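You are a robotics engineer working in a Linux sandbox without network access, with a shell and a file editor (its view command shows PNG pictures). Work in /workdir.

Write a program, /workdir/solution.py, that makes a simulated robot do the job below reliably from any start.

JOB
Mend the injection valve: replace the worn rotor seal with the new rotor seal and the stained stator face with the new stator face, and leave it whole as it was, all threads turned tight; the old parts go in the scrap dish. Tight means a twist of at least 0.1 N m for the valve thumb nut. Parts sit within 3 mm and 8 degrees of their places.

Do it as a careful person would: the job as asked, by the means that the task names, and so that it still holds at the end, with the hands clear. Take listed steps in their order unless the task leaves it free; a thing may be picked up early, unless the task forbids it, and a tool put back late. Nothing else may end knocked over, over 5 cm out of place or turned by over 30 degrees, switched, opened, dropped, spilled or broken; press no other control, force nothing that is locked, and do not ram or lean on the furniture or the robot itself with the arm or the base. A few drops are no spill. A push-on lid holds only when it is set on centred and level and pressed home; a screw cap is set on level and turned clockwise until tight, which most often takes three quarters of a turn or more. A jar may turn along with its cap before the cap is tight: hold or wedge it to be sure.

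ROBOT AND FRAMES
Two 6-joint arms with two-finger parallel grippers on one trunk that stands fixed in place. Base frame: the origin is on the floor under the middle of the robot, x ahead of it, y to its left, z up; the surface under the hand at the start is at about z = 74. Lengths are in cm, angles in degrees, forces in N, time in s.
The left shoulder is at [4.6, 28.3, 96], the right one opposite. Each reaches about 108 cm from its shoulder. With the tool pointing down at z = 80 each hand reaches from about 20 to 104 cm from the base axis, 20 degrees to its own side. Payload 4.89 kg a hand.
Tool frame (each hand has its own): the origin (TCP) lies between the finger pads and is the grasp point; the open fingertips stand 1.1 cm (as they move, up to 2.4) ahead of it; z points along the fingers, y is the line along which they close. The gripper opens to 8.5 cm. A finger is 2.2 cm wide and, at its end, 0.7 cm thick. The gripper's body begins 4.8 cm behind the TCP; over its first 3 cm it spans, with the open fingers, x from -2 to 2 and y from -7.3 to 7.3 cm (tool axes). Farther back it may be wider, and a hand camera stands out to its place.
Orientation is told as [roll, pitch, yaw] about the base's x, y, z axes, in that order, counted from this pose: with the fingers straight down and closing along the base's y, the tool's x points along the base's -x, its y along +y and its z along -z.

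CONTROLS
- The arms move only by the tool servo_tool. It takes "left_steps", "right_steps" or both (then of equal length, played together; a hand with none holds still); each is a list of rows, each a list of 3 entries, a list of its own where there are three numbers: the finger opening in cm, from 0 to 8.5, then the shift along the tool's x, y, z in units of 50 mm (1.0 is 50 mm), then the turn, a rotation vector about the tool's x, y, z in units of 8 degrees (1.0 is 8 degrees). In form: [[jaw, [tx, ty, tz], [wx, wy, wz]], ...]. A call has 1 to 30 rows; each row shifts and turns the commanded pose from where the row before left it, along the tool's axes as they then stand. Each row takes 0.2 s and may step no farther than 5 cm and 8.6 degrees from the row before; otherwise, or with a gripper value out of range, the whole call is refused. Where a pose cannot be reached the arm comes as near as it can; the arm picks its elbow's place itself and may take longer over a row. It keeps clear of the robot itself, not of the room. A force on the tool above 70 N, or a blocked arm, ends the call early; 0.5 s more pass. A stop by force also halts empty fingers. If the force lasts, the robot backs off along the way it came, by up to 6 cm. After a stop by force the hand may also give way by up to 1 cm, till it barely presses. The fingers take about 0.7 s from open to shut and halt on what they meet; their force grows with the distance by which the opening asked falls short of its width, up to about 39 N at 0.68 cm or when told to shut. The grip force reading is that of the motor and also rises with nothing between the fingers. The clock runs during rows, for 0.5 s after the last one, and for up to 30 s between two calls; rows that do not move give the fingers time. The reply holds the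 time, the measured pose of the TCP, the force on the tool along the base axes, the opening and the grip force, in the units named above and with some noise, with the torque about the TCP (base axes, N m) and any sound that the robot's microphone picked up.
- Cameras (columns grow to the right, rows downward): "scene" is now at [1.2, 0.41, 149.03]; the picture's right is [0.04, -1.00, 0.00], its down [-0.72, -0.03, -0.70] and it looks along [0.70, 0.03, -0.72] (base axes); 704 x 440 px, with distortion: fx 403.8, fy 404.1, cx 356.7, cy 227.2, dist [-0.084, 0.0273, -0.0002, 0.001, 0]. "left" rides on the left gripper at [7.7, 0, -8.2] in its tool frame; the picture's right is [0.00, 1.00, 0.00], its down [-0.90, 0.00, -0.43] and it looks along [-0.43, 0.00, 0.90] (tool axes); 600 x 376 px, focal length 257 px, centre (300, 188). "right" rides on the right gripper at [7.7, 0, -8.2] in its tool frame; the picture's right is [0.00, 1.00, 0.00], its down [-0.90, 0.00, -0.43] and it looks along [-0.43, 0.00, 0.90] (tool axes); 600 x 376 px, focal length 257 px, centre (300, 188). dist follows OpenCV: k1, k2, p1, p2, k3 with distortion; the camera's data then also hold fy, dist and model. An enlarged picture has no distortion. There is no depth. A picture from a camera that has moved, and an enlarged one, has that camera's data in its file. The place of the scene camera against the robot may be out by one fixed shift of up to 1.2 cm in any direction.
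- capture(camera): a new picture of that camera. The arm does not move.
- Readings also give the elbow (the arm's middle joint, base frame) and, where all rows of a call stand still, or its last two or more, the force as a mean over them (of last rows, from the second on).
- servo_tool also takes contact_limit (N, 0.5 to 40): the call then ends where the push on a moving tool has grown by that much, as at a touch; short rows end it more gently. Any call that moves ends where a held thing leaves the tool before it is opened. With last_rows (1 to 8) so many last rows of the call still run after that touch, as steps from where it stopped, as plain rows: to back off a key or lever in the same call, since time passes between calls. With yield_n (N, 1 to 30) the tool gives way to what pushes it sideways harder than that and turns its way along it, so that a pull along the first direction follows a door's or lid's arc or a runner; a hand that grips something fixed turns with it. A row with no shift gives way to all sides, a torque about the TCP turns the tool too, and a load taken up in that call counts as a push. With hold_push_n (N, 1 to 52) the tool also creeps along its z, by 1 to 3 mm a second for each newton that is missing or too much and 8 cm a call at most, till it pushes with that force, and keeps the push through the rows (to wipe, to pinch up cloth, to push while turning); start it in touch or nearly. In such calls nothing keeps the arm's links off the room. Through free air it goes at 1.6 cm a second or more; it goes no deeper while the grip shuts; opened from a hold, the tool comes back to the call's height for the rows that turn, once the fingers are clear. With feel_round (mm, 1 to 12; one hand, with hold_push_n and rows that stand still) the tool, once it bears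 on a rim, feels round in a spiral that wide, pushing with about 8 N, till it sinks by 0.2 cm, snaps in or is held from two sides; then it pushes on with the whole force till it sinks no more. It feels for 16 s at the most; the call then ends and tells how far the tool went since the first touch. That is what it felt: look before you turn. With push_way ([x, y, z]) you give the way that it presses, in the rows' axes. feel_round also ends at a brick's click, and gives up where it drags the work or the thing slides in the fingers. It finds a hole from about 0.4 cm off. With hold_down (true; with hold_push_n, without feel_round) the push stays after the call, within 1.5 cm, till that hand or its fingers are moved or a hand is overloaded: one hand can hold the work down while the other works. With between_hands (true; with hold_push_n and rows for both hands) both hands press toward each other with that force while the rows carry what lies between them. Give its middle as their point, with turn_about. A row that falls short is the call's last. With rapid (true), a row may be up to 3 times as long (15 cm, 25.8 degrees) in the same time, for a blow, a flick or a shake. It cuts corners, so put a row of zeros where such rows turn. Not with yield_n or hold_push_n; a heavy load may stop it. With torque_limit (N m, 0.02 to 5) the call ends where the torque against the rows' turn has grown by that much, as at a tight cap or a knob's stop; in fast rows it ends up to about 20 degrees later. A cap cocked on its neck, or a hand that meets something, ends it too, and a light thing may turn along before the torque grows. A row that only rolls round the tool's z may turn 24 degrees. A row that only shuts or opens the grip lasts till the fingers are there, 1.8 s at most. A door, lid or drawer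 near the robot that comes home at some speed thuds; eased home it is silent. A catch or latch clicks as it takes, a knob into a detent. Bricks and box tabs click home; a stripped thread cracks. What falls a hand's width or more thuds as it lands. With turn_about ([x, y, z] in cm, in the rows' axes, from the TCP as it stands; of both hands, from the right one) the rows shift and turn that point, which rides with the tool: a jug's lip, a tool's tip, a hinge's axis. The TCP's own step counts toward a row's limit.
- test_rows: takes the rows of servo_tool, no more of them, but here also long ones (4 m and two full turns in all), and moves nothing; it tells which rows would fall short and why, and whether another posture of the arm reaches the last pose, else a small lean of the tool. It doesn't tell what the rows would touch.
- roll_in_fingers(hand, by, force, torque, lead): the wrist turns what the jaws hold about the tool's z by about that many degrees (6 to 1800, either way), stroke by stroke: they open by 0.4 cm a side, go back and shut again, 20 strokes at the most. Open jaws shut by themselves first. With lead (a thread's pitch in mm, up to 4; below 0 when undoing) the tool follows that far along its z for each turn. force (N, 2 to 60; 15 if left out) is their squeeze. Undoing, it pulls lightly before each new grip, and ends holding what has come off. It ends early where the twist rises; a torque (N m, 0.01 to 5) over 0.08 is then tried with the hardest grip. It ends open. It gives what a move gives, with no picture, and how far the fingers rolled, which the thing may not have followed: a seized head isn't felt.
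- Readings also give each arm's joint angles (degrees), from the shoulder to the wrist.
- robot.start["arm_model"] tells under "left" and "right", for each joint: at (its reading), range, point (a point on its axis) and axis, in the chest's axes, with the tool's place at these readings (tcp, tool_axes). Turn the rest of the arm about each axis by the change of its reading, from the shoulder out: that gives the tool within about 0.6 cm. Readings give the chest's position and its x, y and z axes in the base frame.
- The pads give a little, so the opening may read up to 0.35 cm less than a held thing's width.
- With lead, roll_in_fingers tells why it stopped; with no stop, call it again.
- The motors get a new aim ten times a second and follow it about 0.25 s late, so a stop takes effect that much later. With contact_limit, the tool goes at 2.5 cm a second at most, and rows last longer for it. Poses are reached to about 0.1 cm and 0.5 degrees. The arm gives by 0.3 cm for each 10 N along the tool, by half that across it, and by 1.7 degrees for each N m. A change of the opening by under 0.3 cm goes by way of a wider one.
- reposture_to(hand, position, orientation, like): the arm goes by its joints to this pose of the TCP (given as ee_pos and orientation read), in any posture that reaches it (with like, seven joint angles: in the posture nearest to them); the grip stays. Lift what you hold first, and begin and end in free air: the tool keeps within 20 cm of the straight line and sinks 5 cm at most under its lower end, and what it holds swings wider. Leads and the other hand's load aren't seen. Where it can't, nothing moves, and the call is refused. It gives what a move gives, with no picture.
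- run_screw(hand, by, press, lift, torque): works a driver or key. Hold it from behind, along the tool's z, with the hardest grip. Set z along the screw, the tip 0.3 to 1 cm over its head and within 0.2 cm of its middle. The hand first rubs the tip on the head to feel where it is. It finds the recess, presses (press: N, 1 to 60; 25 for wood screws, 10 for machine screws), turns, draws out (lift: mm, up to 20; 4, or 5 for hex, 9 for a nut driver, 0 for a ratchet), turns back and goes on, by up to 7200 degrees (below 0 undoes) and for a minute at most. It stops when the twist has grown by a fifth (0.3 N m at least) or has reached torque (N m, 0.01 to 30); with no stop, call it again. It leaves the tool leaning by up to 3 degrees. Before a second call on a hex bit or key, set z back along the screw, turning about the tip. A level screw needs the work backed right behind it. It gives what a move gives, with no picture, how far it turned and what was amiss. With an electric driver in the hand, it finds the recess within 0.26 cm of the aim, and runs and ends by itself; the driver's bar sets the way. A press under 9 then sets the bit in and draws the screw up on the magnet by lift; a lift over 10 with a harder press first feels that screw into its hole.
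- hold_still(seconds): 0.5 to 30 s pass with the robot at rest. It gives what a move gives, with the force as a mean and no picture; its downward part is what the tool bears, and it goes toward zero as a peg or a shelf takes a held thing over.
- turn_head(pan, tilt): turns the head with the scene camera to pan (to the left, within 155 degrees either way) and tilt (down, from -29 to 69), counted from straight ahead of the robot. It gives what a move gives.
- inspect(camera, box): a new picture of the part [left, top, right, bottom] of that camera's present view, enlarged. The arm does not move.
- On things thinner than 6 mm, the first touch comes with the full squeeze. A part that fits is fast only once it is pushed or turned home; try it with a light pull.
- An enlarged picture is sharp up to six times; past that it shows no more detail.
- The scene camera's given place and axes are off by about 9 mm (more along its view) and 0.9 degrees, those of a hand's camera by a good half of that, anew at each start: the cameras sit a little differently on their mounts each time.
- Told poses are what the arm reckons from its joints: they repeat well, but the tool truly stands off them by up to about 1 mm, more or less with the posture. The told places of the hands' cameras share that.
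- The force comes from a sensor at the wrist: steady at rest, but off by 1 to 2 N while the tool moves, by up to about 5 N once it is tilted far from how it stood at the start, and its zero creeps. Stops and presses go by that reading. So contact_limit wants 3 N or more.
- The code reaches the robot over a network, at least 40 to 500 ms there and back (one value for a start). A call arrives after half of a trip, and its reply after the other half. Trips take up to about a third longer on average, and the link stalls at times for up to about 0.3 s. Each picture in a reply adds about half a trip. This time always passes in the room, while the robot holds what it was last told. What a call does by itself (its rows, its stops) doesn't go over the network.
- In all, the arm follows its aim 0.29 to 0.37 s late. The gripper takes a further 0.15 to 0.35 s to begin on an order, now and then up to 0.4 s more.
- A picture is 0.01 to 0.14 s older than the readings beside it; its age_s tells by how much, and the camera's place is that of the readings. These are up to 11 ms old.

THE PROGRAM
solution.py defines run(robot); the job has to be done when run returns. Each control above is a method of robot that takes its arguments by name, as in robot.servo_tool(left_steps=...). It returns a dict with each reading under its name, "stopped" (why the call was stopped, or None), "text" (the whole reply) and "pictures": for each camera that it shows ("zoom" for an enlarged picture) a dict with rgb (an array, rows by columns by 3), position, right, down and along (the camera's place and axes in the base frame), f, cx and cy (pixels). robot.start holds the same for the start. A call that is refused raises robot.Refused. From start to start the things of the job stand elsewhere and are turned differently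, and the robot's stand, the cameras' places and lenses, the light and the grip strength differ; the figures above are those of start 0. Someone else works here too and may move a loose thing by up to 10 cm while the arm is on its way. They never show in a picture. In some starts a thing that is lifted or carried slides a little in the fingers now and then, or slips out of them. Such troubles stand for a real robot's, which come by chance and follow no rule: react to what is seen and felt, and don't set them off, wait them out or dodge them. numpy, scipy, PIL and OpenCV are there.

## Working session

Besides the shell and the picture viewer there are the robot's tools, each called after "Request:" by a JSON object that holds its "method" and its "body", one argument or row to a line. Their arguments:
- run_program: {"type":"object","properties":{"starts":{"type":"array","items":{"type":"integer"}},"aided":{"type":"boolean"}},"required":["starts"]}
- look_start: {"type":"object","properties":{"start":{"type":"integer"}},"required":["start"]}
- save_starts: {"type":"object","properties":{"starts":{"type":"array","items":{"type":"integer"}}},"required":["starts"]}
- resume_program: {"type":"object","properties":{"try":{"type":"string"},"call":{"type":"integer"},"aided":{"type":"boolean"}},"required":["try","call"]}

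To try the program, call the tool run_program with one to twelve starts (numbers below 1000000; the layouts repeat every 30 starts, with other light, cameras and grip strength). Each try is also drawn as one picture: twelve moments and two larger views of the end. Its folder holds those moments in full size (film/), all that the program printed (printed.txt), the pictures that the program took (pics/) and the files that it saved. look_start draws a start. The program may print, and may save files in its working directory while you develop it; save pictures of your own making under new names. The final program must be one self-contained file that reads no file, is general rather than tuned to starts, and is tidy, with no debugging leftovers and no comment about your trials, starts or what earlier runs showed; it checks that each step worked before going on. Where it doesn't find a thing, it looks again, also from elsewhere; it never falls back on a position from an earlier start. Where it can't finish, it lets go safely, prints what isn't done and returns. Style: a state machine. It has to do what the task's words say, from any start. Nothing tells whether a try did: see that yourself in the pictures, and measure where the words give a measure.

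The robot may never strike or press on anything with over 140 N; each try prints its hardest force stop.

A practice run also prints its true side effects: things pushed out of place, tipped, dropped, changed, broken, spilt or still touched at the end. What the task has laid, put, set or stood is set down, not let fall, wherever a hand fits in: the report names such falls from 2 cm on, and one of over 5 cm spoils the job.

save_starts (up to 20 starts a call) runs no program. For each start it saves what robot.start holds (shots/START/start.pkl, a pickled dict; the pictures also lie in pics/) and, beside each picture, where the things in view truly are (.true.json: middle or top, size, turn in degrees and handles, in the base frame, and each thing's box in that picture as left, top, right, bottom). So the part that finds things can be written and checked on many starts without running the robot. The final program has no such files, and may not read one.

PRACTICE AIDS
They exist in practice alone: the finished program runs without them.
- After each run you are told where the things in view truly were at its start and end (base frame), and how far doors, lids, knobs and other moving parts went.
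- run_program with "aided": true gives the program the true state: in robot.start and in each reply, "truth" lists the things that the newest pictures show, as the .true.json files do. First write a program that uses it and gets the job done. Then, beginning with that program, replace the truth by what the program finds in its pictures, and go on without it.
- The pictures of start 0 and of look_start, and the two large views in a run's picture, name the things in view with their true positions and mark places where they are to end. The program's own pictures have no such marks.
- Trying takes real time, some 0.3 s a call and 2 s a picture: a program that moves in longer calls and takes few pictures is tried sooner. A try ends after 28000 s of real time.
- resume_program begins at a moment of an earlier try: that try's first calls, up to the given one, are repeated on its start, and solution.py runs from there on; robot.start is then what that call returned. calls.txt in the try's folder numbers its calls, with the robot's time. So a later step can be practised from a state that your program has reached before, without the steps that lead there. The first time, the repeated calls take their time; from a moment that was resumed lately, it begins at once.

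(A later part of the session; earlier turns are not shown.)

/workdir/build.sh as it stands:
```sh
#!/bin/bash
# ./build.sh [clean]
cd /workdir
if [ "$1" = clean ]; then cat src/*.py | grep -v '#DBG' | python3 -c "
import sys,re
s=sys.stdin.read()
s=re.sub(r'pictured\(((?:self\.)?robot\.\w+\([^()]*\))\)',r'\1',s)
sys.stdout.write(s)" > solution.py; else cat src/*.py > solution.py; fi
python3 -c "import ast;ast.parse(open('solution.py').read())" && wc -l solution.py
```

```bash
cd /workdir; sed -n 1,500p src/f_job.py
```

```text
# ---------------------------------------------------------------- ways to hold a part

GRASP_SLACK = 1.6       # how much wider than a part the fingers come down over it
FINGER_HALF = 1.1
LEANS = (-35.0, 55.0)   # how far the hand can lean either way with its fingertips at the bench
ALL_YAWS = np.arange(0, 360, 7.5)


def grasp_height(shape):
    """Height of the TCP over the top of an upright part that it holds."""
    return shape.finger_gap + fingertip(2 * shape.radius) - shape.height


def held_plainly(part):
    """Whether the part sits upright, centred and at the usual depth in the fingers."""
    x, _, z = part.grip.p
    return part.grip.tilt > 174 and abs(x) < 0.45 and abs(z - grasp_height(part.shape)) < 0.35


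def held_round(part):
    """Whether the fingers close across the part's diameter."""
    return abs(part.grip.R[1, 2]) < 0.15


def resting_lean(part):
    """The lean at which the held part can rest on the bench, and its quarter turns from upright then."""
    if not held_round(part):
        return 0.0, 1
    x, _, z = part.grip.R[:, 2]
    tilt, middle = np.degrees(np.arctan2(x, -z)), np.mean(LEANS)
    lean = wrap(tilt - middle, 90) + middle
    return lean, int(round((tilt - lean) / 90) + 1) % 4 - 1


def resting_tool(part, foot, yaw):
    """The tool pose that has the held part resting on the point `foot`."""
    tool = tool_around(foot, part.shape.waist_of(part.grip), yaw, resting_lean(part)[0])
    return raised(tool, part.shape.waist_height((tool @ part.grip).R[2, 2]))


def quarter_turn(shape, foot, yaw, quarters):
    """Tool poses before and after the turn that brings a part on `foot` a quarter nearer to upright.

    The pads reach as far down the part as their corners allow in both poses.
    """
    sense, margin = int(np.sign(quarters)), 0.2
    leans = LEANS[::sense]
    waists = [foot + shape.waist_height(np.cos(k * np.pi / 2)) * UP for k in (quarters, quarters - sense)]
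    lean, waist = leans[quarters % 2], waists[quarters % 2]        # where it stands on an end
    low = -np.sign(lean)
    aside = max(0.3, 2 * FINGER_HALF * np.cos(np.radians(lean)) - shape.radius + margin)
    corner = foot + margin * UP - low * aside * heading(yaw)
    tool = tool_around(corner, [low * FINGER_HALF, 0, fingertip(2 * shape.radius)], yaw, lean)
    held = tool.inverse().place(waist)
    return [tool_around(point, held, yaw, angle) for point, angle in zip(waists, leans)]


def awkward_grasps(part):
    """(cost, tool pose, width) for ways to take a part that lies anyhow, or close to something."""
    shape, axis, waist = part.shape, part.pose.R[:, 2], part.shape.waist_of(part.pose)
    deep = min(0.75, shape.waist_height(axis[2]) - 0.3)
    for yaw in bearing(axis) + ALL_YAWS[::2]:
        endwise = abs(axis @ heading(yaw + 90))
        width = 2 * shape.radius * np.sqrt(max(1 - endwise ** 2, 0)) + shape.height * endwise
        cost = 0.0 if endwise < 0.1 else 0.4 if endwise > 0.98 else 0.9
        point = waist + (shape.waist - shape.height / 2) * endwise * axis
        for lean, shift, depth in product((0, 18, -18, 35), (0, 0.6, -0.6), (deep, 0.1)):
            yield (cost + 0.008 * abs(lean) + 0.4 * abs(shift) + 0.6 * (deep - depth),
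                   tool_around(point, [shift, 0, fingertip(width) - depth], yaw, lean), width)


# ---------------------------------------------------------------- the job

TORQUES = (0.25, 0.2, 0.16)     # N m to which a nut is turned; the lower ones if the fingers slip
STROKE = 300.0
SPIRAL = [radius * heading(angle) for radius, angles in
          ((0, [0]), (0.2, range(0, 360, 90)), (0.33, range(45, 360, 90))) for angle in angles]
HEAD_TURNS = ((0, 0), (15, 3), (-15, 3), (0, 10), (0, -10), (30, 0), (-30, 0))
LOOKOUTS = ((12, -4), (-12, -4), (25, 8), (-25, 8), (0, 14))     # places over the tray to search from
TRIES = 12              # setbacks allowed on one step
REPEATS = 4             # of which so many may be alike


class Mender:
    """The state machine. Each state is a method that returns the next state."""

    def __init__(self, robot):
        self.robot = robot
        self.arms = [Arm(robot, side) for side in ("left", "right")]
        self.arm, self.part, self.goal = None, None, "loose"
        self.valve = self.tray = self.dish = self.scene = self.scene_fix = None
        self.floor = TABLE_HEIGHT + TRAY_THICKNESS
        self.head_turns = iter(HEAD_TURNS)
        self.troubles = []      # met on the present step
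        self.rounds = 0         # how often it has been begun

        face_seat = upright([0, 0, -STATOR.height])
        seal_seat = upright([0, 0, BODY_TOP + NEW_SEAL.height])
        self.nuts = [Part(f"{which} thumb nut", NUT, upright([side * STUD_OFFSET, 0, NUT.height]), "valve")
                     for which, side in (("first", 1), ("second", -1))]
        self.stator = Part("stator", STATOR, upright([0, 0, 0]), "valve")
        self.old_face = Part("stained stator face", OLD_FACE, face_seat, "valve")
        self.old_seal = Part("worn rotor seal", OLD_SEAL, seal_seat, "valve")
        self.new_seal = Part("new rotor seal", NEW_SEAL, seal_seat, "loose")
        self.new_face = Part("new stator face", NEW_FACE, face_seat, "loose")
        self.scrap = [self.old_face, self.old_seal]
        self.parts = [*self.nuts, self.stator, *self.scrap, self.new_seal, self.new_face]
        self.steps = ([(part, "loose") for part in (*self.nuts, self.stator)]
                      + [(part, "dish") for part in self.scrap]
                      + [(part, "valve") for part in (self.new_seal, self.new_face, self.stator, *self.nuts)])

    def run(self):
        state = self.survey
        while state:
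            log("STATE", state.__name__, self.part and self.part.name, self.arm and self.arm.side)  #DBG
            try:
                state = state()
            except Hopeless as trouble:
                state = self.give_up(trouble)
            except Exception as trouble:        # a setback, a refused call or a picture that makes no sense
                if not isinstance(trouble, Setback): import traceback; log("UNEXPECTED", traceback.format_exc())  #DBG
                state = self.after_setback(trouble)

    # ------------------------------------------------------------ what is where

    @property
    def cruise(self):
        """TCP height at which the hand and its load clear the valve."""
        return self.floor - TRAY_FLOOR + NUT.height + 3.6

    @staticmethod
    def seat_of(part, arm):
        return arm.valve @ part.seat

    def in_dish(self, point):
        return Block(self.dish, 0, np.divide(DISH_SIZE, 2)).level_distance(point) < 0

    def top_disc(self):
        return max((part for part in self.parts if part.where == "valve" and part.shape.on_studs),
                   key=lambda part: part.seat.p[2], default=None)

    def ground(self, point):
        """Height of what a part lying here rests on."""
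        if apart(point, self.valve.p) < STATOR.radius:
            disc = self.top_disc()
            return self.valve.p[2] + (disc.seat.p[2] if disc else BODY_TOP)
        if Block(self.valve, 0, np.divide(PLATE_SIZE, 2)).level_distance(point) < 0:
            return self.valve.p[2] + PLATE_TOP
        if self.in_dish(point):
            return self.floor + DISH_FLOOR
        if Block(self.tray, 0, np.divide(TRAY_SIZE, 2)).level_distance(point) < 0:
            return self.floor
        return self.floor - TRAY_THICKNESS

    def lying_about(self, but):
        """Blocks for the other parts that are off the valve and whose places are known."""
        blocks = []
        for part in self.parts:
            if part is not but and part.where in ("loose", "dish") and part.pose:
                waist = part.shape.waist_of(part.pose)
                top = waist[2] + part.shape.waist_height(-part.pose.R[2, 2])
                blocks.append(Block(upright(waist), top, rounding=part.shape.radius))
        return blocks

    def valve_blocks(self):
        z = self.valve.p[2]
        return ([Block(self.valve, z + BODY_TOP, rounding=3.0),
                 Block(self.valve, z + COLLAR_TOP, rounding=4.0),
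                 Block(self.valve, z + PLATE_TOP, np.divide(PLATE_SIZE, 2))]
                + [Block(self.valve @ part.seat, z + part.seat.p[2], rounding=part.shape.radius)
                   for part in self.parts if part.where == "valve"])

    def blocks(self, but=None):
        """Everything that the hand must keep clear of."""
        blocks = self.valve_blocks()
        blocks += [Block(self.valve @ nut.seat, self.valve.p[2] + STUD_TIP, rounding=0.25) for nut in self.nuts]
        blocks += walls(self.dish, DISH_SIZE, 0.8, self.floor + DISH_RIM)
        blocks += walls(self.tray, TRAY_SIZE, 0.6, self.floor + 0.4)
        leaflet = self.tray @ upright([0, -(TRAY_SIZE[1] / 2 + LEAFLET_GAP + 30), 0])
        blocks.append(Ramp(leaflet, self.floor - TRAY_THICKNESS, (60, 30)))
        return blocks + self.lying_about(but)

    def vacant(self, part, waists):
        """Whether the part could have its waist at these points, with all else where it is known to be."""
        shape, free = part.shape, True
        for block in self.valve_blocks() + self.lying_about(part):
            twin = abs(block.rounding - shape.radius) < 0.2     # its rim could be taken for the part's foot
            free &= ((block.level_distance(waists) > shape.waist - 0.25)
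                     | (waists[..., 2] > block.top + shape.waist + (1.4 if twin else -0.25)))
        return free

    def on_bench(self, points, margin=12.0):
        """Whether points lie on or near the tray, and in front of the leaflet."""
        local = (points - self.tray.p) @ self.tray.R
        return ((np.abs(local[..., 0]) < TRAY_SIZE[0] / 2 + margin)
                & (local[..., 1] < TRAY_SIZE[1] / 2 + margin)
                & (local[..., 1] > -TRAY_SIZE[1] / 2 - min(margin, LEAFLET_GAP)))

    def behind_valve(self, eye, points):
        """Whether the valve's column stands between a camera and these points."""
        rays = points - eye
        top = max((self.valve.p[2] + NUT.height + 0.3 - eye[2]) / rays[..., 2].mean(), 0)
        along = ((self.valve.p - eye)[:2] * rays[..., :2]).sum(-1) / (rays[..., :2] ** 2).sum(-1)
        nearest = eye + np.clip(along, top, 1)[..., None] * rays
        return np.linalg.norm((nearest - self.valve.p)[..., :2], axis=-1) < 3.5

    # ------------------------------------------------------------ shared moves and looks

    def park(self, arm):
        if not arm.parked:
            arm.travel(tool_down([42, np.copysign(45, arm.base[1]), 103], 0), self.cruise, OPEN)
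            arm.parked = True

    def use(self, arm):
        """Make this the working arm, with the other one out of the way."""
        for other in self.arms:
            if other is not arm:
                self.park(other)
        self.arm = arm
        return arm

    def hover(self, arm, point, height, wrist=0.0):
        """Bring the hand over a point to look at it, or as near as it reaches and has room."""
        blocks, hand = self.blocks(), hand_points(OPEN)
        for rise in range(0, 20, 2):
            place = arm.within_reach(at_height(point, height + rise))
            tool = tool_down(place, arm.plane(place) + wrist)
            if clearance(tool, hand, blocks) >= ROOMY:
                break
        arm.travel(tool, self.cruise, None if arm.load else OPEN)

    def serves(self, arm, place, part):
        """Whether the arm can work at the valve, at the dish or at a point of the bench."""
        if not isinstance(place, str):
            return arm.ceiling(place) >= self.floor + 7
        if place == "valve":
            return arm.ceiling(self.seat_of(part, arm).p) >= self.cruise
        return place == "loose" or arm.ceiling(self.dish_spot(part)) >= self.floor + 9

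    def choose_arm(self, part, source):
        """An arm that reaches the part, and its goal too if there is one that does; else None."""
        def merit(arm):
            roomy = isinstance(source, str) or arm.ceiling(source) >= self.cruise
            return self.serves(arm, self.goal, part), roomy, arm.ceiling(self.valve.p) + 4 * (arm is self.arm)

        return max((arm for arm in self.arms if self.serves(arm, source, part)), key=merit, default=None)

    def best_tool(self, arm, tools, opening, part, liked):
        """Of some tool poses, the one with the most room round the hand; returns room and pose."""
        blocks, hand = self.blocks(part), hand_points(opening)
        rated = [(clearance(tool, hand, blocks), tool) for tool in tools if arm.reaches(tool)]
        return max(rated, key=lambda item: item[0] - 0.002 * abs(arm.wrist(item[1]) - liked), default=(-9.0, None))

    def scene_view(self, point, half):
        return View(enlarged(self.robot, "scene", View(self.scene, self.scene_fix), point, half), self.scene_fix)

    def tray_views(self):
        return [self.scene_view(self.tray.place([side * 17, 0, 0]), 23) for side in (1, -1)]

    def look_for(self, arm, shape, guess, half, freedoms=SLIDE):
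        """The pose of an upright part near a guess, from a new picture of the hand's camera, or None."""
        return upright_part(arm.zoom(guess.p, shape.radius + half + 0.3), shape, guess, half, freedoms)

    def seated(self, arm, part):
        """The part's pose if the camera shows it in its place on the valve, else None."""
        seat, shape = self.seat_of(part, arm), part.shape
        pose = self.look_for(arm, shape, seat, 0.8, LOOSE if shape.on_studs else SLIDE)
        if not pose or abs(pose.p[2] - seat.p[2]) > 0.2 or pose.tilt > 3:
            return None
        if not shape.on_studs and part.where != "valve" and apart(pose.p, seat.p) > 0.28:
            return None
        if part is self.new_seal and abs(wrap(pose.spin - seat.spin, shape.period)) > 7:
            return None
        self.follow_valve(arm, part, pose)
        return pose

    def follow_valve(self, arm, part, pose):
        """Correct the valve's pose by that of a part on it, for the valve can slide on the tray."""
        seat = self.seat_of(part, arm)
        shift = at_height(pose.p - seat.p, 0)
        spin = wrap(pose.spin - seat.spin, 180) if part.shape.on_studs else 0.0
        for holder in (self, *self.arms):
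            holder.valve = upright(holder.valve.p + shift, holder.valve.spin + spin)

    def grasp(self, arm, part, pose, width=None):
        """Shut the fingers on the part and make sure that it is between them."""
        shape = part.shape
        width = width or 2 * shape.radius
        arm.set_jaw(0)
        found = arm.opening
        part.grip = arm.tool.inverse() @ pose
        part.grip.p[1] -= shape.waist_of(part.grip)[1]
        least = 2 * shape.radius if held_round(part) else min(shape.height, 2 * shape.radius)   # it may turn
        if not least - 0.38 < found < width + 0.22:
            arm.set_jaw(max(width, found) + 1.0)
            raise Setback(f"the fingers shut to {found:.1f} cm on the {part.name}")
        arm.load, arm.load_width = part, min(found, least)

    # ------------------------------------------------------------ states: finding the job

    def survey(self):
        """Find tray, valve and dish with the scene camera."""
        for arm in self.arms:
            self.park(arm)
        pan, tilt = self.robot.start["head pan, tilt"]
        for pan_by, tilt_by in self.head_turns:
            if pan_by or tilt_by:
                self.robot.turn_head(pan=pan + pan_by, tilt=tilt + tilt_by)
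            self.scene = pictured(self.robot.capture(camera="scene"))["pictures"]["scene"]
            self.scene_fix = np.zeros(6)
            if self.find_bench():
                return self.calibrate_hands
        raise Hopeless("the valve, its tray and the scrap dish were not all found")

    def find_bench(self):
        whole = View(self.scene)
        outlines = [outline(whole, patch, self.floor) for patch in patches(is_blue(whole.image), 3000)]
        trays = [pose for pose, size in outlines if np.abs(size - TRAY_SIZE).max() < 7]
        if not trays:
            return False
        self.tray, z = trays[0], self.floor - TRAY_FLOOR
        view = self.scene_view(self.tray.p, 36)
        nuts = nut_pair(view, z + 1.2, lambda point: self.on_bench(point, -5.0))
        dishes = self.dishes_in(view, 3.5)
        log("  bench", self.tray.p, self.tray.spin, nuts and nuts.p, [d.p for d in dishes])  #DBG
        if not nuts or not dishes:
            return False
        self.valve, self.dish = upright(at_height(nuts.p, z), nuts.spin), dishes[0]
        return True

    def dishes_in(self, view, slack):
        """Red patches of the dish's size; in a slanting view its wall makes it wider by up to `slack`."""
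        found = [outline(view, patch, self.floor + DISH_RIM - 0.3) for patch in patches(is_red(view.image), 1000)]
        return [pose for pose, size in found if np.all((size - DISH_SIZE > -1.3) & (size - DISH_SIZE < slack))]

    def calibrate_hands(self):
        """Find each hand camera's true mount, and with it the valve's exact pose."""
        for arm in sorted(self.arms, key=lambda arm: arm.ceiling(self.valve.p)):
            if arm.valve is None:
                self.calibrate_hand(self.use(arm))
            self.adopt(arm.valve)
        return self.take_stock

    def calibrate_hand(self, arm):
        valve, sights = self.valve, []
        for ahead, aside, rise, wrist in ((-2, 0, 10, 0), (-1, 4, 6.5, 0), (-1, -4, 6.5, 0), (0, 0, 5.5, -90),
                                          (0, 0, 7.5, -155), (0, 0, 5.5, 100)):
            point = valve.p + turn(UP, arm.plane(valve.p)) @ [ahead, aside, rise]
            self.hover(arm, point, point[2], wrist)
            sights += self.sight_stator(arm, valve, 2.0 if sights else 5.5)
            if sights:
                valve = upright(at_height(sights[0][1].p, valve.p[2]))
        sights = max(([sight for sight in sights if abs(wrap(sight[1].spin - spin, 180)) < 6]
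                      for spin in range(0, 180, 2)), key=len)
        if len(sights) < 4:
            raise Setback(f"the {arm.side} camera did not see the stator well")
        fix, valve, miss = calibrate(sights, STATOR, valve.p[2])
        if miss > 0.03:
            raise Setback(f"the views of the {arm.side} camera do not agree")
        if arm.ceiling(valve.p) > self.cruise - 0.5:
            nut = min((valve.place(nut.seat.p) for nut in self.nuts), key=lambda p: apart(p, arm.base))
            valve = upright(at_height(valve.p, self.feel_top(arm, nut) - NUT.height), valve.spin)
            arm.set_jaw(OPEN)
            for yaw in (valve.spin - 90, valve.spin + 90):      # as close as a held part is seen
                tool = tool_down(valve.p + 1.5 * UP, yaw)
                if arm.reaches(tool):
                    arm.travel(tool, valve.p[2] + 4)
                    sights += [sight for sight in self.sight_stator(arm, valve, 2.0)
                               if abs(wrap(sight[1].spin - valve.spin, 180)) < 6]
            fix, valve, _ = calibrate(sights, STATOR, valve.p[2])
        arm.fix, arm.valve = fix, upright(valve.p, valve.spin % 180)
        log("  fix", np.round(fix[:3], 2), np.round(np.degrees(fix[3:]), 2), np.round(valve.p, 2), valve.spin, miss)  #DBG

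    @staticmethod
    def sight_stator(arm, guess, half):
        """One sight of the stator for the calibration, in a list that is empty if it was not seen."""
        view = arm.zoom(guess.p, STATOR.radius + half)
        pose, share, marks = spot(view, STATOR, guess, half, np.arange(-2.4, 2.5, 0.6), LOOSE)[0]
        log("  calib", np.round(pose.p, 2), "%.1f %.1f %.2f %.2f" % (pose.spin, pose.tilt, share, marks))  #DBG
        if share < 0.65 or marks < 0.12 or pose.tilt > 6:
            return []
        return [(view, pose, *find_edges(view, STATOR, pose, 0.05)[:2])]

    def feel_top(self, arm, top):
        """The height of a nut's top, from a touch of the shut fingers near where it is expected."""
        touch = tool_down(top + fingertip(0) * UP, yaw_of(arm.aim))
        arm.travel(raised(touch, 1.2), self.cruise, 0)
        if not arm.feel(raised(touch, -1.2), 3, 0.1):
            raise Setback("no thumb nut was felt")
        z = arm.tool.p[2] - fingertip(0)
        arm.move(raised(arm.aim, 1.2))
        return z

    def adopt(self, valve):
        """Take over the valve's exact pose, and shift what the scene camera showed along with it."""
        shift = valve.p - self.valve.p
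        self.scene_fix[:3] += Arm.camera_of(self.scene).R.T @ shift
        self.tray, self.dish = (Pose(pose.p + shift, pose.R) for pose in (self.tray, self.dish))
        self.valve, self.floor = valve, valve.p[2] + TRAY_FLOOR

    def take_stock(self):
        """Note where the new parts lie, so that nothing is set down on them."""
        views = self.tray_views()
        for part in (self.new_face, self.new_seal):
            for score, point in self.leads_in(views, part)[:1]:
                if score > 1.2:
                    part.pose = upright(point)
        return self.next_step

    def find_valve(self):
        """Look for the valve all round its last place, from several sides."""
        arm, disc = self.arm, self.top_disc()
        for wrist in (0, -90, 90) if disc else ():
            self.hover(arm, self.valve.p, self.cruise + 6, wrist)
            pose = self.look_for(arm, disc.shape, self.seat_of(disc, arm), 11.0)
            if pose:
                self.follow_valve(arm, disc, pose)
                break
        return self.next_step

    # ------------------------------------------------------------ states: deciding

    def next_step(self):
        while self.steps and self.steps[0][0].where == self.steps[0][1]:
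            self.steps.pop(0)
            self.troubles, self.rounds = [], 0
        if not self.steps:
            return self.check_dish
        self.part, self.goal = self.steps[0]
        self.rounds += 1
        if self.rounds > 2 * TRIES:
            raise Hopeless(f"there is no getting on with the {self.part.name}")
        if self.part.where == "hand":
            return self.deliver
        if self.part.where != "valve":
            return self.approach
        arm = self.choose_arm(self.part, "valve")
        if arm is None:
            raise Hopeless("the valve is out of reach")
        self.use(arm)
        return self.unscrew if self.part.shape is NUT else self.lift_off

    def deliver(self):
        flat = held_round(self.part) and resting_lean(self.part)[1] % 2 == 0
        if not (flat if self.goal == "dish" else held_plainly(self.part)):
            return self.stand_up
        if self.goal == "loose" or not self.serves(self.arm, self.goal, self.part):
            return self.lay_aside
        return self.discard if self.goal == "dish" else self.fit

    def after_setback(self, trouble):
        log("SETBACK", trouble)  #DBG
        print("Setback:", trouble)
        self.troubles.append(str(trouble))
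        for arm in self.arms:
            arm.rest()
            arm.aim, part = arm.tool, arm.load
            if part and (isinstance(trouble, Dropped) or part.where != "hand"):
                part.leave("lost", arm.tool @ part.grip)
                arm.load = None
                arm.set_jaw(2 * part.shape.radius + 0.8)
        if len(self.troubles) > TRIES or self.troubles.count(str(trouble)) > REPEATS:
            return self.give_up(trouble)
        if any(arm.valve is None for arm in self.arms):
            return self.survey
        if isinstance(trouble, Dropped):
            return self.search
        return getattr(trouble, "remedy", None) or self.next_step

    # ------------------------------------------------------------ states: taking apart

    def over_nut(self, arm, nut, wrist, rise):
        point = self.seat_of(nut, arm).p + (grasp_height(NUT) + rise) * UP
        return tool_down(point, arm.plane(point) + wrist)

    def unscrew(self):
        """Turn the nut anticlockwise stroke by stroke until a light pull lifts it."""
        arm, nut = self.arm, self.part
        arm.travel(self.over_nut(arm, nut, -STROKE / 2, 2.8), self.cruise, 2 * NUT.radius + 1.0)
        if not self.seated(arm, self.stator) and not self.look_for(arm, NUT, self.seat_of(nut, arm), 0.5):
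            raise Setback(f"the {nut.name} is not seen on its stud", self.find_valve)
        rise = 0.0
        arm.settle(self.over_nut(arm, nut, -STROKE / 2, 2.0))
        if arm.feel(self.over_nut(arm, nut, -STROKE / 2, rise), 8):
            raise Setback(f"the fingers met something at the {nut.name}")
        for _ in range(16):
            self.grasp(arm, nut, raised(self.seat_of(nut, arm), rise))
            arm.play(arm.roll_rows(-STROKE))
            rise = min(rise + NUT_PITCH * STROKE / 360, NUT_THREAD)
            before = arm.tool.p[2]
            arm.play(arm.rows_to(raised(arm.aim, 0.55), 0.3) + arm.jaw_rows(0, 2))
            if arm.tool.p[2] - before > 0.33:
                break
            arm.load = None
            arm.play(arm.rows_to(self.over_nut(arm, nut, STROKE / 2, rise), 0.6))
            arm.play(arm.jaw_rows(2 * NUT.radius + 0.9) + arm.roll_rows(STROKE))
        else:
            raise Hopeless(f"the {nut.name} does not come off")
        nut.where = "hand"
        arm.rise_to(self.cruise, 0.5)
```

```bash
cd /workdir; sed -n 500,1000p src/f_job.py
```

```text
        arm.rise_to(self.cruise, 0.5)
        return self.lay_aside

    def lift_off(self):
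        """Take the topmost part, with the fingers closing across the studs, and draw it up off them."""
        arm, part, shape = self.arm, self.part, self.part.shape

        def holding():
            point = self.seat_of(part, arm).p + grasp_height(shape) * UP
            turns = (-90,) if shape.on_studs else (0, 180)
            return min((tool_down(point, arm.valve.spin + angle) for angle in turns),
                       key=lambda tool: abs(arm.wrist(tool)))

        for wrist in (arm.wrist(holding()), 0, -100, 100):
            self.hover(arm, self.valve.p, self.cruise, wrist)
            pose = self.seated(arm, part)
            if pose:
                break
        else:
            raise Setback(f"the {part.name} is not seen on the valve", self.find_valve)
        if part is self.old_seal:
            self.new_seal.seat = upright(part.seat.p, pose.spin - arm.valve.spin)
        tool = holding()
        arm.travel(raised(tool, shape.height + 1.5), self.cruise, 2 * shape.radius + GRASP_SLACK)
        arm.settle(raised(tool, shape.height + 0.3))
        if arm.feel(tool, 8):
            raise Setback(f"the fingers met something at the {part.name}")
        self.grasp(arm, part, upright(self.seat_of(part, arm).p, pose.spin))
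        part.leave("lost", arm.tool @ part.grip)
        arm.draw_up(self.cruise, 14, 0.5)
        part.where = "hand"
        self.log_grip(arm, part)  #DBG
        return self.deliver

    # ------------------------------------------------------------ states: setting down

    def clear_spots(self, arm, part):
        """Points of the tray with room for the part, within reach of whichever arm takes it next."""
        clear, step = False, 0.5
        for view in self.tray_views():
            image, points = view.flattened(self.tray, np.divide(TRAY_SIZE, 2), step)
            clear |= is_blue(image) & view.shows(points)
        clear = cv2.morphologyEx(clear.astype(np.uint8), cv2.MORPH_CLOSE, np.ones((2, 2), np.uint8))
        for block in self.blocks(part):
            clear[block.level_distance(points) < 0] = 0
        room = cv2.distanceTransform(np.pad(clear, 1), cv2.DIST_L2, 5)[1:-1, 1:-1] * step - part.shape.radius
        away = np.linalg.norm((points - self.valve.p)[..., :2], axis=-1)
        behind = np.maximum(0, (points - self.valve.p)[..., 0])
        merit = np.where(room > 1.2, 200 + 15 * np.minimum(room, 3.5) - away - 2 * behind, 0)
        takers = [other for other in self.arms if self.serves(other, self.goal, part)]
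        users = [arm] if arm in takers else [arm] + takers[:1]
        for pixel, score in peaks(merit, 3, 400):
            point = at_height(points[pixel], self.floor)
            if score > 0 and all(self.serves(user, point + 3 * heading(bearing(point - user.base)), part)
                                 for user in users):
                yield point

    def lower(self, arm, part, tool):
        """Lower the held part until it rests, which it should at this tool pose, and let go."""
        doubt = 0.9 if held_round(part) else 2.0
        touched = arm.feel(raised(tool, 0.5), 5) or arm.feel(raised(tool, -doubt), 3, 0.12)
        if not touched or arm.tool.p[2] > tool.p[2] + 1.1:
            raise Setback(f"the {part.name} did not come to rest")
        part.leave("loose" if held_plainly(part) else "lost", tool @ part.grip)
        arm.let_go()

    def set_down(self, arm, part, tool):
        arm.travel(raised(tool, 3.0), self.cruise)
        self.log_grip(arm, part)  #DBG
        self.lower(arm, part, tool)

    def best_resting_tool(self, arm, part, foot, slack):
        return self.best_tool(arm, [resting_tool(part, foot, yaw) for yaw in ALL_YAWS],
                              2 * part.shape.radius + slack, part, arm.wrist(arm.aim))

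    def lay_aside(self):
        """Set the held part down on a clear piece of the tray."""
        arm, part = self.arm, self.part
        places = (self.best_resting_tool(arm, part, foot, GRASP_SLACK) for foot in self.clear_spots(arm, part))
        tool = next((tool for room, tool in places if room > 0.8), None)
        if tool is None:        # the arm may be hiding the tray from the scene camera
            self.hover(arm, self.tray.place([np.copysign(30, arm.base[1]), 25, 0]), self.cruise)
            raise Setback(f"no room is seen for the {part.name}")
        self.set_down(arm, part, tool)
        arm.rise_to(self.cruise)
        if part.where == self.goal and not (self.examine(part, part.pose.p) and part.pose.tilt < 1):
            part.where = "lost"
            raise Setback(f"the {part.name} does not stand where it was set down")
        return self.next_step

    def turning_place(self, arm, part, quarters):
        """A clear spot and a yaw at which the hand can lean both ways."""
        blocks, hand = self.blocks(part), hand_points(2 * part.shape.radius + 1.0)
        for foot in self.clear_spots(arm, part):
            for wrist in (90, -90, 0, 45, -45, 135, -135):
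                yaw = arm.plane(foot) + wrist
                tools = [resting_tool(part, foot, yaw)] + quarter_turn(part.shape, foot, yaw, quarters)
                if (all(arm.reaches(raised(tool, 6)) and clearance(tool, hand, blocks) > 1.0 for tool in tools)
                        and arm.can_pass([raised(straightened(tools[0]), 6)] + tools)):
                    return foot, yaw
        raise Setback(f"no room is seen to turn the {part.name} over", self.lay_aside)

    def stand_up(self):
        """Set a part that is held awry on the tray and turn it upright, a quarter turn at a time."""
        arm, part, shape = self.arm, self.part, self.part.shape
        _, quarters = resting_lean(part)
        if quarters == 0 or not held_round(part):
            return self.lay_aside
        foot, yaw = self.turning_place(arm, part, quarters)
        self.set_down(arm, part, resting_tool(part, foot, yaw))
        for left in range(quarters, 0, -np.sign(quarters)):
            before, after = quarter_turn(shape, foot, yaw, left)
            arm.move(raised(arm.aim, 1.6))
            arm.settle(raised(before, 1.6), 0.08)
            arm.feel(before, 4, 0.15)
            self.grasp(arm, part, part.pose)
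            part.where = "hand"
            arm.move(raised(arm.aim, 2.5), 1.0)
            arm.settle(raised(after, 2.5), 0.08)
            self.lower(arm, part, after)
        part.where = "lost"
        arm.rise_to(self.cruise)
        return self.next_step

    def dish_spot(self, part):
        """Where the part is to stand in the dish: the face off the middle, the seal on the other side."""
        along = -1.4
        if part is self.old_seal:
            along = -np.copysign(4.0, self.dish.inverse().place(self.old_face.pose.p)[0])
        return at_height(self.dish.place([along, 0, 0]), self.floor + DISH_FLOOR)

    def find_dish(self, arm):
        """Look at the dish from over it, following it if it has been moved."""
        for wrist in (0, 0, -60, 60, 0):
            self.hover(arm, self.dish.p, self.cruise + 2, wrist)
            found = self.dishes_in(arm.capture(), 1.8)
            log("  dish", [(np.round(d.p, 1), round(d.spin, 1)) for d in found], "was", np.round(self.dish.p, 1))  #DBG
            if found:
                self.dish = found[0]
                return
            self.dish = (self.dishes_in(self.scene_view(self.tray.p, 40), 3.5) or [self.dish])[0]
        raise Setback("the scrap dish is not seen")

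    def discard(self):
        """Set the old part down in the scrap dish."""
        arm, part = self.arm, self.part
        self.find_dish(arm)
        room, tool = self.best_resting_tool(arm, part, self.dish_spot(part), 1.0)
        log("  space", room)  #DBG
        if room < 0:
            raise Setback(f"the fingers have no room in the dish for the {part.name}", self.lay_aside)
        self.set_down(arm, part, tool)
        self.find_dish(arm)
        if self.in_dish(part.pose.p) and self.look_for(arm, part.shape, part.pose, 1.0):
            part.where = "dish"
        return self.next_step

    # ------------------------------------------------------------ states: fetching

    def leads_in(self, views, part):
        """Places in these views where the part might be, as (score, point), best first."""
        area = upright(at_height(self.tray.p, self.floor + part.shape.height), self.tray.spin)
        others, leads = self.lying_about(part), []
        for view in views:
            def possible(points, eye=view.eye):
                free = self.on_bench(points) & ~self.behind_valve(eye, points)
                return np.all([free] + [other.level_distance(points) > 0.5 for other in others], 0)

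            leads += sightings(view, part.shape, area, np.divide(TRAY_SIZE, 2) + 12, possible)
        log("  leads", part.name, [(round(s, 2), np.round(p[:2], 1)) for s, p in leads])  #DBG
        return sorted(leads, key=lambda lead: -lead[0])

    def examine(self, part, point):
        """Look at a place from above; True if the part is there. Its pose is then known, however it lies."""
        shape, arm = part.shape, self.choose_arm(part, point)
        if arm is None:
            return False
        self.use(arm)
        level = self.ground(point)
        guess = upright(at_height(point, level + shape.height))
        height = self.cruise if apart(point, self.valve.p) < 17 else self.floor + 9
        on_valve = apart(point, self.valve.p) < STATOR.radius
        studded = on_valve and shape.on_studs       # it may hang at any height on the studs
        doubted = part.where == "lost" or (shape is NUT and self.troubles)      # to be standing upright
        views, pose = [], None
        for wrist in (0, -120, 120):
            eye = (tool_down(at_height(point, height), arm.plane(point) + wrist) @ arm.mount).p
            if on_valve or not self.behind_valve(eye, guess.p):
                self.hover(arm, point, height + 3 * studded, wrist)
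                views.append(arm.zoom(guess.p, shape.radius + 4.5))
                if studded:
                    pose = upright_part(views[-1], shape, guess, 4.0, LOOSE, np.arange(0, 5.5, 0.6))
                elif not doubted:
                    pose = upright_part(views[-1], shape, guess, 4.0)
                if pose:
                    break
        else:
            levels = {self.ground(point + away * heading(angle)) for away in (0, 3) for angle in range(0, 360, 45)}
            levels |= {level + NUT_THREAD} if on_valve and shape is NUT else set()
            pose = views and lie_in(views, shape, guess.p, sorted(levels), lambda waists: self.vacant(part, waists))
        if not pose or any(other.level_distance(pose.p) < -0.5 and other.top > pose.p[2] - 0.5
                           for other in self.lying_about(part)):
            return False
        if not part.pose or apart(pose.p, part.pose.p) > 0.35:
            part.bad_yaws.clear()
        if pose.tilt < 1:       # of its like turns, take the one nearest to how it was let go
            part.pose = upright(pose.p, part.spin + wrap(pose.spin - part.spin, shape.period))
        else:
            part.pose = pose @ upright(STILL, part.spin - pose.spin)
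        return True

    def approach(self):
        """Look where the part was last."""
        if self.part.pose and self.examine(self.part, self.part.pose.p):
            return self.found
        self.part.pose = None
        return self.search

    def search(self):
        """Look over the bench for the part, from the head and then from the hands."""
        part, tried = self.part, []
        leads = [(0.9, part.pose.p)] if part.pose else []       # where it left the fingers
        for arm in self.arms:
            self.park(arm)
        for place in (None, *LOOKOUTS):
            if place is None:
                views = self.tray_views()
            else:
                point = self.tray.place([*place, 0])
                self.hover(self.use(max(self.arms, key=lambda arm: arm.ceiling(point))), point, self.cruise + 8)
                views = [self.arm.capture()]
            leads = sorted(leads + self.leads_in(views, part), key=lambda lead: -lead[0])
            least, most = (0.3, 6) if place == LOOKOUTS[-1] else (0.7, 2)
            fresh = (point for score, point in leads if score > least and all(apart(point, p) > 2 for p in tried))
            for point in islice(fresh, most):
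                tried.append(point)
                if self.examine(part, point):
                    return self.found
        if self.examine(part, self.valve.p):
            return self.found
        raise Setback(f"the {part.name} is not seen anywhere")

    def found(self):
        """The part may already lie where it is to go; if not, it has to be picked up."""
        arm, part = self.arm, self.part
        if self.goal == "dish" and part.pose.p[2] < self.floor + DISH_RIM + 0.6:
            if apart(part.pose.p, self.dish.p) < 8:
                self.find_dish(arm)
            if self.in_dish(part.pose.p):
                part.where = "dish"
                return self.next_step
        if apart(part.pose.p, self.seat_of(part, arm).p) < 0.5:
            if part.shape is NUT and part.pose.tilt < 1 and self.serves(arm, "valve", part):
                return self.unscrew
            if part.shape is not NUT and self.seated(arm, part):
                part.where = "valve"
                return self.next_step
        return self.pick_up

    def fitting_seats(self, arm, part, grip):
        """The turns of the part's seat that the arm can bring it to with this grip."""
        seat = self.seat_of(part, arm)
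        turns = [0.0] if part is self.stator else np.arange(0, 360, part.shape.period)
        seats = [seat @ upright(STILL, spin) for spin in turns]
        seats = [seat for seat in seats if abs(arm.wrist(seat @ grip.inverse())) <= WRIST_RANGE]
        if not part.shape.on_studs:     # the fingers have to pass between the studs
            return [seat for seat in seats if abs(wrap(yaw_of(seat @ grip.inverse()) - arm.valve.spin, 180)) < 22]
        return seats

    def plain_grasp(self, arm, part):
        """Tool pose and opening with which the fingers come straight down round an upright part, or None."""
        point, width = part.pose.p + grasp_height(part.shape) * UP, 2 * part.shape.radius
        fitting = fresh = [tool_down(point, yaw) for yaw in ALL_YAWS if part.untried(yaw)]
        liked = arm.wrist(arm.aim)
        if self.goal == "valve" and part.shape is NUT:
            liked = STROKE / 2
        elif self.goal == "valve":
            fitting = [tool for tool in fresh if all(
                self.fitting_seats(arm, part, (tool @ upright(STILL, slack)).inverse() @ part.pose)
                for slack in (-6, 6))]
        for tools, slack, needed in ((fitting, GRASP_SLACK, 0.6), (fitting, 0.9, 0.3), (fresh, 0.9, 0.3)):
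            room, tool = self.best_tool(arm, tools, width + slack, part, liked)
            log("  room", slack, round(room, 2), tool and round(yaw_of(tool)))  #DBG
            if room >= needed:
                return tool, width + slack
        return None

    def awkward_grasp(self, arm, part):
        """Tool pose, opening and the part's width for the best grasp of a part that lies anyhow."""
        blocks, best, choice = self.blocks(part), -9.0, None
        foot = part.shape.waist_of(part.pose)[2] - part.shape.waist_height(part.pose.R[2, 2])
        for (cost, tool, width), slack in product(sorted(awkward_grasps(part), key=lambda way: way[0]), (1.4, 0.7)):
            cost += 0.4 * (1.4 - slack) + 0.6 * (not part.untried(yaw_of(tool)))
            if (ROOMY - cost > best and arm.reaches(raised(tool, 7))
                    and tool.place(hand_points(width))[:, 2].min() > foot + 0.1):
                room = clearance(tool, hand_points(width + slack), blocks)
                merit = room - cost - 4 * max(0.15 - room, 0)
                if room > -0.4 and merit > best:
                    best, choice = merit, (tool, width + slack, width)
        if choice is None:
            raise Setback(f"the fingers have no room round the {part.name}")
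        log("  awkward", round(best, 2), round(yaw_of(choice[0])), round(180 - choice[0].tilt), np.round(choice[1:], 2))  #DBG
        return choice

    def pick_up(self):
        """Come down over a loose part, look once more and take it."""
        arm, part, shape = self.arm, self.part, self.part.shape
        plan = self.plain_grasp(arm, part) if part.pose.tilt < 1 else None
        tool, opening, width = (*plan, 2 * shape.radius) if plan else self.awkward_grasp(arm, part)
        height = self.cruise if apart(part.pose.p, self.valve.p) < 17 or not plan else self.floor + 9
        arm.travel(raised(tool, shape.height + 1.5), height, opening)
        arm.settle(raised(tool, shape.height + 0.3), 0.08)
        part.bad_yaws.append(yaw_of(tool))      # until it has come up
        if plan and len(part.bad_yaws) == 1:
            pose = self.look_for(arm, shape, part.pose, 2.0)
            if not pose or apart(pose.p, part.pose.p) > 0.35:
                raise Setback(f"the {part.name} is not where it was")
            part.pose, tool = pose, Pose(at_height(pose.p, tool.p[2]), tool.R)
        if arm.feel(tool, 5, 0.3) and arm.tool.p[2] > tool.p[2] + 0.25:
            raise Setback(f"the fingers met something at the {part.name}")
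        self.grasp(arm, part, part.pose, width)
        on_valve = apart(part.pose.p, self.valve.p) < 4
        arm.draw_up(min(self.cruise, arm.headroom(arm.aim)) if on_valve else arm.aim.p[2] + 1.2, 8, 0.25)
        part.where = "hand"
        part.bad_yaws.clear()
        self.log_grip(arm, part)  #DBG
        arm.rise_to(self.cruise, 1.5)
        return self.deliver

    # ------------------------------------------------------------ states: building up

    def log_grip(self, arm, part):  #DBG
        if not held_plainly(part): return  #DBG
        view = arm.zoom((arm.tool @ part.grip).p, part.shape.radius + 1.0)  #DBG
        tool = arm.tool; guess = tool @ part.grip  #DBG
        pose, share, marks = spot(view, part.shape, guess, 0.8, (0.0, -0.4, -0.8), LOOSE if part.shape.radius > 2 else LEVEL)[0]  #DBG
        log("  ingrip", part.name, np.round((tool.inverse() @ pose).p - part.grip.p, 2), "spin %.1f tilt %.1f share %.2f marks %.2f" % (wrap(pose.spin - guess.spin, part.shape.period), pose.tilt, share, marks))  #DBG

    def measure_grip(self, arm, part):
        """See how the part sits in the fingers now, for it may have slid."""
        shape = part.shape
        view = arm.zoom((arm.tool @ part.grip).p, shape.radius + 1.0)
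        tool = arm.tool
        guess = tool @ part.grip
        pose, share, _ = spot(view, shape, guess, 0.8, (0.0, -0.4, -0.8),
                              LOOSE if shape.on_studs else LEVEL)[0]
        log("  grip", np.round((tool.inverse() @ pose).p - part.grip.p, 2), "spin %.1f tilt %.1f share %.2f" % (wrap(pose.spin - guess.spin, shape.period), pose.tilt, share))  #DBG
        if not shape.on_studs:      # the depth of a small part is known better from the grasp
            unslid, unslid_share, _ = spot(view, shape, guess, 0.8)[0]
            log("  grip unslid", np.round((tool.inverse() @ unslid).p - part.grip.p, 2), "spin %.1f share %.2f" % (wrap(unslid.spin - guess.spin, shape.period), unslid_share))  #DBG
            if abs(pose.p[2] - guess.p[2]) < 0.15 or unslid_share > share:
                pose, share = unslid, unslid_share
        if share < 0.42:
            raise Setback(f"the {part.name} is not seen well in the fingers", self.lay_aside)
        spin = guess.spin + wrap(pose.spin - guess.spin, shape.period) if shape.marks else guess.spin
        part.grip = tool.inverse() @ Pose(pose.p, pose.R @ turn(UP, spin - pose.spin))
        if not held_plainly(part):
            raise Setback(f"the {part.name} has slid in the fingers", self.lay_aside)

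    @staticmethod
    def ease_down(arm, part, seat, mouth, lowest):
        """Lower the held part into a fit that begins `mouth` over its seat, giving way at each touch.

        Returns how far over its seat it has come to rest.
        """
        def rise():
            return (arm.tool @ part.grip).p[2] - seat.p[2]

        stalls = 0
        while stalls < 3:
            before = rise()
            entered = lowest + 0.8 < before < mouth - 0.5
            target = lowest + 0.6 if entered else mouth - 0.7 if before > lowest + 0.8 else lowest - 0.5
            touched = arm.feel(raised(arm.aim, target - before), 5, 0.35 if entered else 0.12)
            if rise() < lowest + 0.12 and (touched or rise() < lowest - 0.3):
                break
            stalls = stalls + 1 if before - rise() < 0.04 else 0
        log("  eased to", round(rise(), 2))  #DBG
        return rise()

    def fit(self):
        """Bring the held part over its studs or peg and lower it into its place."""
        arm, part, shape = self.arm, self.part, self.part.shape
        if shape is NUT:
            seats = [upright(self.seat_of(part, arm).p, (self.over_nut(arm, part, STROKE / 2, 0) @ part.grip).spin)]
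        else:
            seats = self.fitting_seats(arm, part, part.grip)
        if not seats:
            return self.lay_aside
        seat = min(seats, key=lambda seat: abs(arm.wrist(seat @ part.grip.inverse())))
        mouth = (PEG_TIP if shape is NEW_SEAL else STUD_TIP) + shape.height - part.seat.p[2]
        above = STUD_TIP + shape.height - part.seat.p[2] + 1.0
        arm.travel(raised(seat @ part.grip.inverse(), above), self.cruise)
        self.measure_grip(arm, part)
        tool = seat @ part.grip.inverse()
        if shape is NEW_SEAL:
            arm.settle(raised(tool, above), 0.1)
            if arm.feel(raised(tool, mouth + 0.6), 5):
                raise Setback(f"the {part.name} met a stud", self.lay_aside)
        lowest = NUT_THREAD if shape is NUT else 0.0
        for shift in SPIRAL:
            arm.settle(raised(Pose(tool.p + shift, tool.R), mouth + 0.3))
            rise = self.ease_down(arm, part, seat, mouth, lowest)
            if rise < lowest + 0.25:
                break
            arm.move(raised(arm.aim, mouth + 0.3 - rise))
        else:
            raise Setback(f"the {part.name} does not go into its place", self.lay_aside)
        if shape is NUT:
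            return self.screw_on
        arm.let_go()
        part.leave("lost", seat)
        arm.rise_to(self.cruise, 2.0)
        if not self.seated(arm, part):
            raise Setback(f"the {part.name} is not seen in its place")
        part.where = "valve"
        return self.next_step

    def reset_wrist(self, arm, nut, wrist, rise):
        """Let go of the nut and turn the open fingers round it."""
        arm.load = None
        arm.play(arm.jaw_rows(2 * NUT.radius + 0.9) + arm.roll_rows(arm.wrist(arm.aim) - wrist))
        arm.settle(self.over_nut(arm, nut, wrist, rise), 0.08)

    def screw_on(self):
        """Turn the nut clockwise, stroke by stroke, until it is tight, and feel that it is down."""
        arm, nut = self.arm, self.part
        rise, tight = NUT_THREAD, False
        nut.leave("lost", raised(self.seat_of(nut, arm), rise))
        for stroke in range(12):
            if stroke or abs(nut.grip.p[0]) > 0.12:     # held off its axis, it would drag the valve along
                self.reset_wrist(arm, nut, STROKE / 2, rise)
                self.grasp(arm, nut, raised(self.seat_of(nut, arm), rise))
            arm.play(arm.rows_to(raised(arm.aim, -0.12), 0.3))
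            snug = arm.play(arm.roll_rows(STROKE), torque_limit=0.12)
            rise = max(rise - NUT_PITCH * (STROKE / 2 - arm.wrist(arm.aim)) / 360, 0.0)
            log("  screw", round(rise, 2), snug, arm.read("moment"))  #DBG
            if snug or stroke > 8:
                self.reset_wrist(arm, nut, 0, rise)
                tight = any(arm.twist(torque, NUT_PITCH) for torque in TORQUES)
            if tight:
                break
        arm.let_go(0.3)
        seat = self.seat_of(nut, arm)
        arm.move(raised(arm.aim, 2.3), 2.0)
        rise = self.feel_top(arm, seat.p) - seat.p[2]
        log("  nut stands at", round(rise, 2))  #DBG
        if rise > 0.2 or not tight:
            raise Setback(f"the {nut.name} has not come tight on its seat", self.unscrew)
        nut.where = "valve"
        self.hover(arm, self.valve.p, self.cruise, 0)
        self.seated(arm, self.stator)
        return self.next_step

    # ------------------------------------------------------------ states: ending

    def check_dish(self):
        """See that both old parts are still in the dish."""
        self.goal = "dish"
        self.find_dish(self.use(max(self.arms, key=lambda arm: arm.ceiling(self.dish.p))))
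        for part in self.scrap:
            there = self.in_dish(part.pose.p) and self.look_for(self.arm, part.shape, part.pose, 1.0)
            if not there and not part.rechecked:
                part.where, part.rechecked = "lost", True
                self.steps.append((part, "dish"))
        return self.next_step if self.steps else self.finish

    def finish(self):
        for arm in self.arms:
            self.park(arm)
        print("The valve is mended.")

    def give_up(self, trouble):
        """Set down what is held, take the hands away and tell what is left to do."""
        log("GIVE UP", trouble)  #DBG
        print("Stopping:", trouble)
        for arm in self.arms:
            for ending in (self.lay_aside, lambda: arm.feel(raised(arm.aim, -20), 5), arm.let_go):
                if arm.load:
                    with suppress(Setback, self.robot.Refused):
                        ending()
            with suppress(Setback, self.robot.Refused):
                self.park(arm)
        places = {"loose": "taken off", "dish": "put in the scrap dish", "valve": "fitted"}
        for part, goal in self.steps:
            print(f"Not done: the {part.name} is not {places[goal]}.")


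def run(robot):
    Mender(robot).run()
```

```bash
cd /workdir; cat dev/p_inject.py; cat dev/sum.sh dev/show.sh
```

```text
_rng = {}
_plain_play = Arm.play
def _play(self, rows, **limits):
    part = self.load
    if "rng" not in _rng:
        _rng["rng"] = np.random.default_rng(int(abs(self.robot.start["left_ee_pos"][0]) * 1000) + SEED)
    rng = _rng["rng"]
    if self.reading["time"] > CAP and "capped" not in _rng:
        _rng["capped"] = True
        raise Hopeless("practice time cap")
    key = (part and part.name, _rng["m"].goal)
    moving = [k for k, r in enumerate(rows) if np.linalg.norm(r[1]) > 0.05]
    if part and _rng.get("carry") and key not in _rng and moving and not _rng["m"].state_name in ("screw_on", "stand_up"):
        hits = [k for k in moving if rng.random() < HAZARD * (5 * np.linalg.norm(rows[k][1]) + 0.3)]
        if hits:
            _rng[key] = True
            k = hits[0]
            opened = [[self.load_width + 1.5, r[1], r[2]] for r in rows[k:k + 3]] + [[self.load_width + 1.5, STILL, STILL]] * 2
            self.load = None
            at = self.tool
            for r in rows[:k]: at = at @ Pose(5 * np.array(r[1]), Rotation.from_rotvec(8 * np.array(r[2]), degrees=True).as_matrix())
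            if at.p[2] > 84 and apart(at.p, _rng["m"].valve.p) > 9 + 5 * (at.p[2] < 90) and rng.random() < 0.6:
                tip = [[self.jaw, STILL, [0.0, float(rng.choice([-1, 1])), 0.0]]] * int(rng.integers(1, 5))
                opened = tip + [[r[0], STILL, STILL] for r in opened]
            _plain_play(self, rows[:k] + opened, **limits)
            self.rest(); self.load = part
            self.aim = self.tool
            log("INJECT", part.name, _rng["m"].state_name, np.round(self.tool.p - at_height(_rng["m"].valve.p, 0), 1))
            raise Dropped(f"the {part.name} was dropped on purpose")
    return _plain_play(self, rows, **limits)
Arm.play = _play
_plain_draw = Arm.draw_up
def _draw(self, height, limit, step):
    _rng["carry"] = step > 0.3
    _plain_draw(self, height, limit, step)
    _rng["carry"] = True
Arm.draw_up = _draw
_plain_rise = Arm.rise_to
def _rise(self, *a):
    if self.load: _rng["carry"] = True
    _plain_rise(self, *a)
Arm.rise_to = _rise
_plain_grasp = Mender.grasp
def _grasp(self, *a):
    _rng["carry"] = False
    _plain_grasp(self, *a)
Mender.grasp = _grasp
_plain_log = log
def log(*a):
    if a[0] == "STATE": _rng["m"].state_name = a[1]
    _plain_log(*a)
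def run(robot):
    m = _rng["m"] = Mender(robot)
    m.run()
SEED, HAZARD, CAP = 2, 1 / 60, 2600
#!/bin/bash
for f in runs/$1_*/log.txt; do echo "== $f"; awk '/^STATE/{st=$2} /  twist/{s=$0; sub(/.*rolled: /,"",s); printf "T%s:%d%s ", $2, s, (/rose to/?"":"!")} st=="fit" && /eased/{printf "%s ", $3} /^SETBACK/{printf "<%s> ", substr($0,9)} /nut stands/{printf "@%s ", $4}' $f; echo; done
#!/bin/bash
# show.sh RUN_start PATTERN NTH LINES [exclude]
awk -v n=$3 "/$2/{c++} c>=n" runs/$1/log.txt | grep -v -E "${5:-^    \.|look|bore}" | sed 's/np.float64//g; s/array//g; s/stopped in row/STOP/; s/the force on the tool changed.*//' | head -$4 | cut -c1-175
```

```bash
cd /workdir; cp -r src src_023; sed -i 's/^SEED, HAZARD, CAP = .*/SEED, HAZARD, CAP = 3, 1 \/ 70, 2600/' dev/p_inject.py; ./build.sh; cat dev/p_inject.py >> solution.py; tail -2 solution.py
```

```text
1999 solution.py
    m.run()
SEED, HAZARD, CAP = 3, 1 / 70, 2600
```

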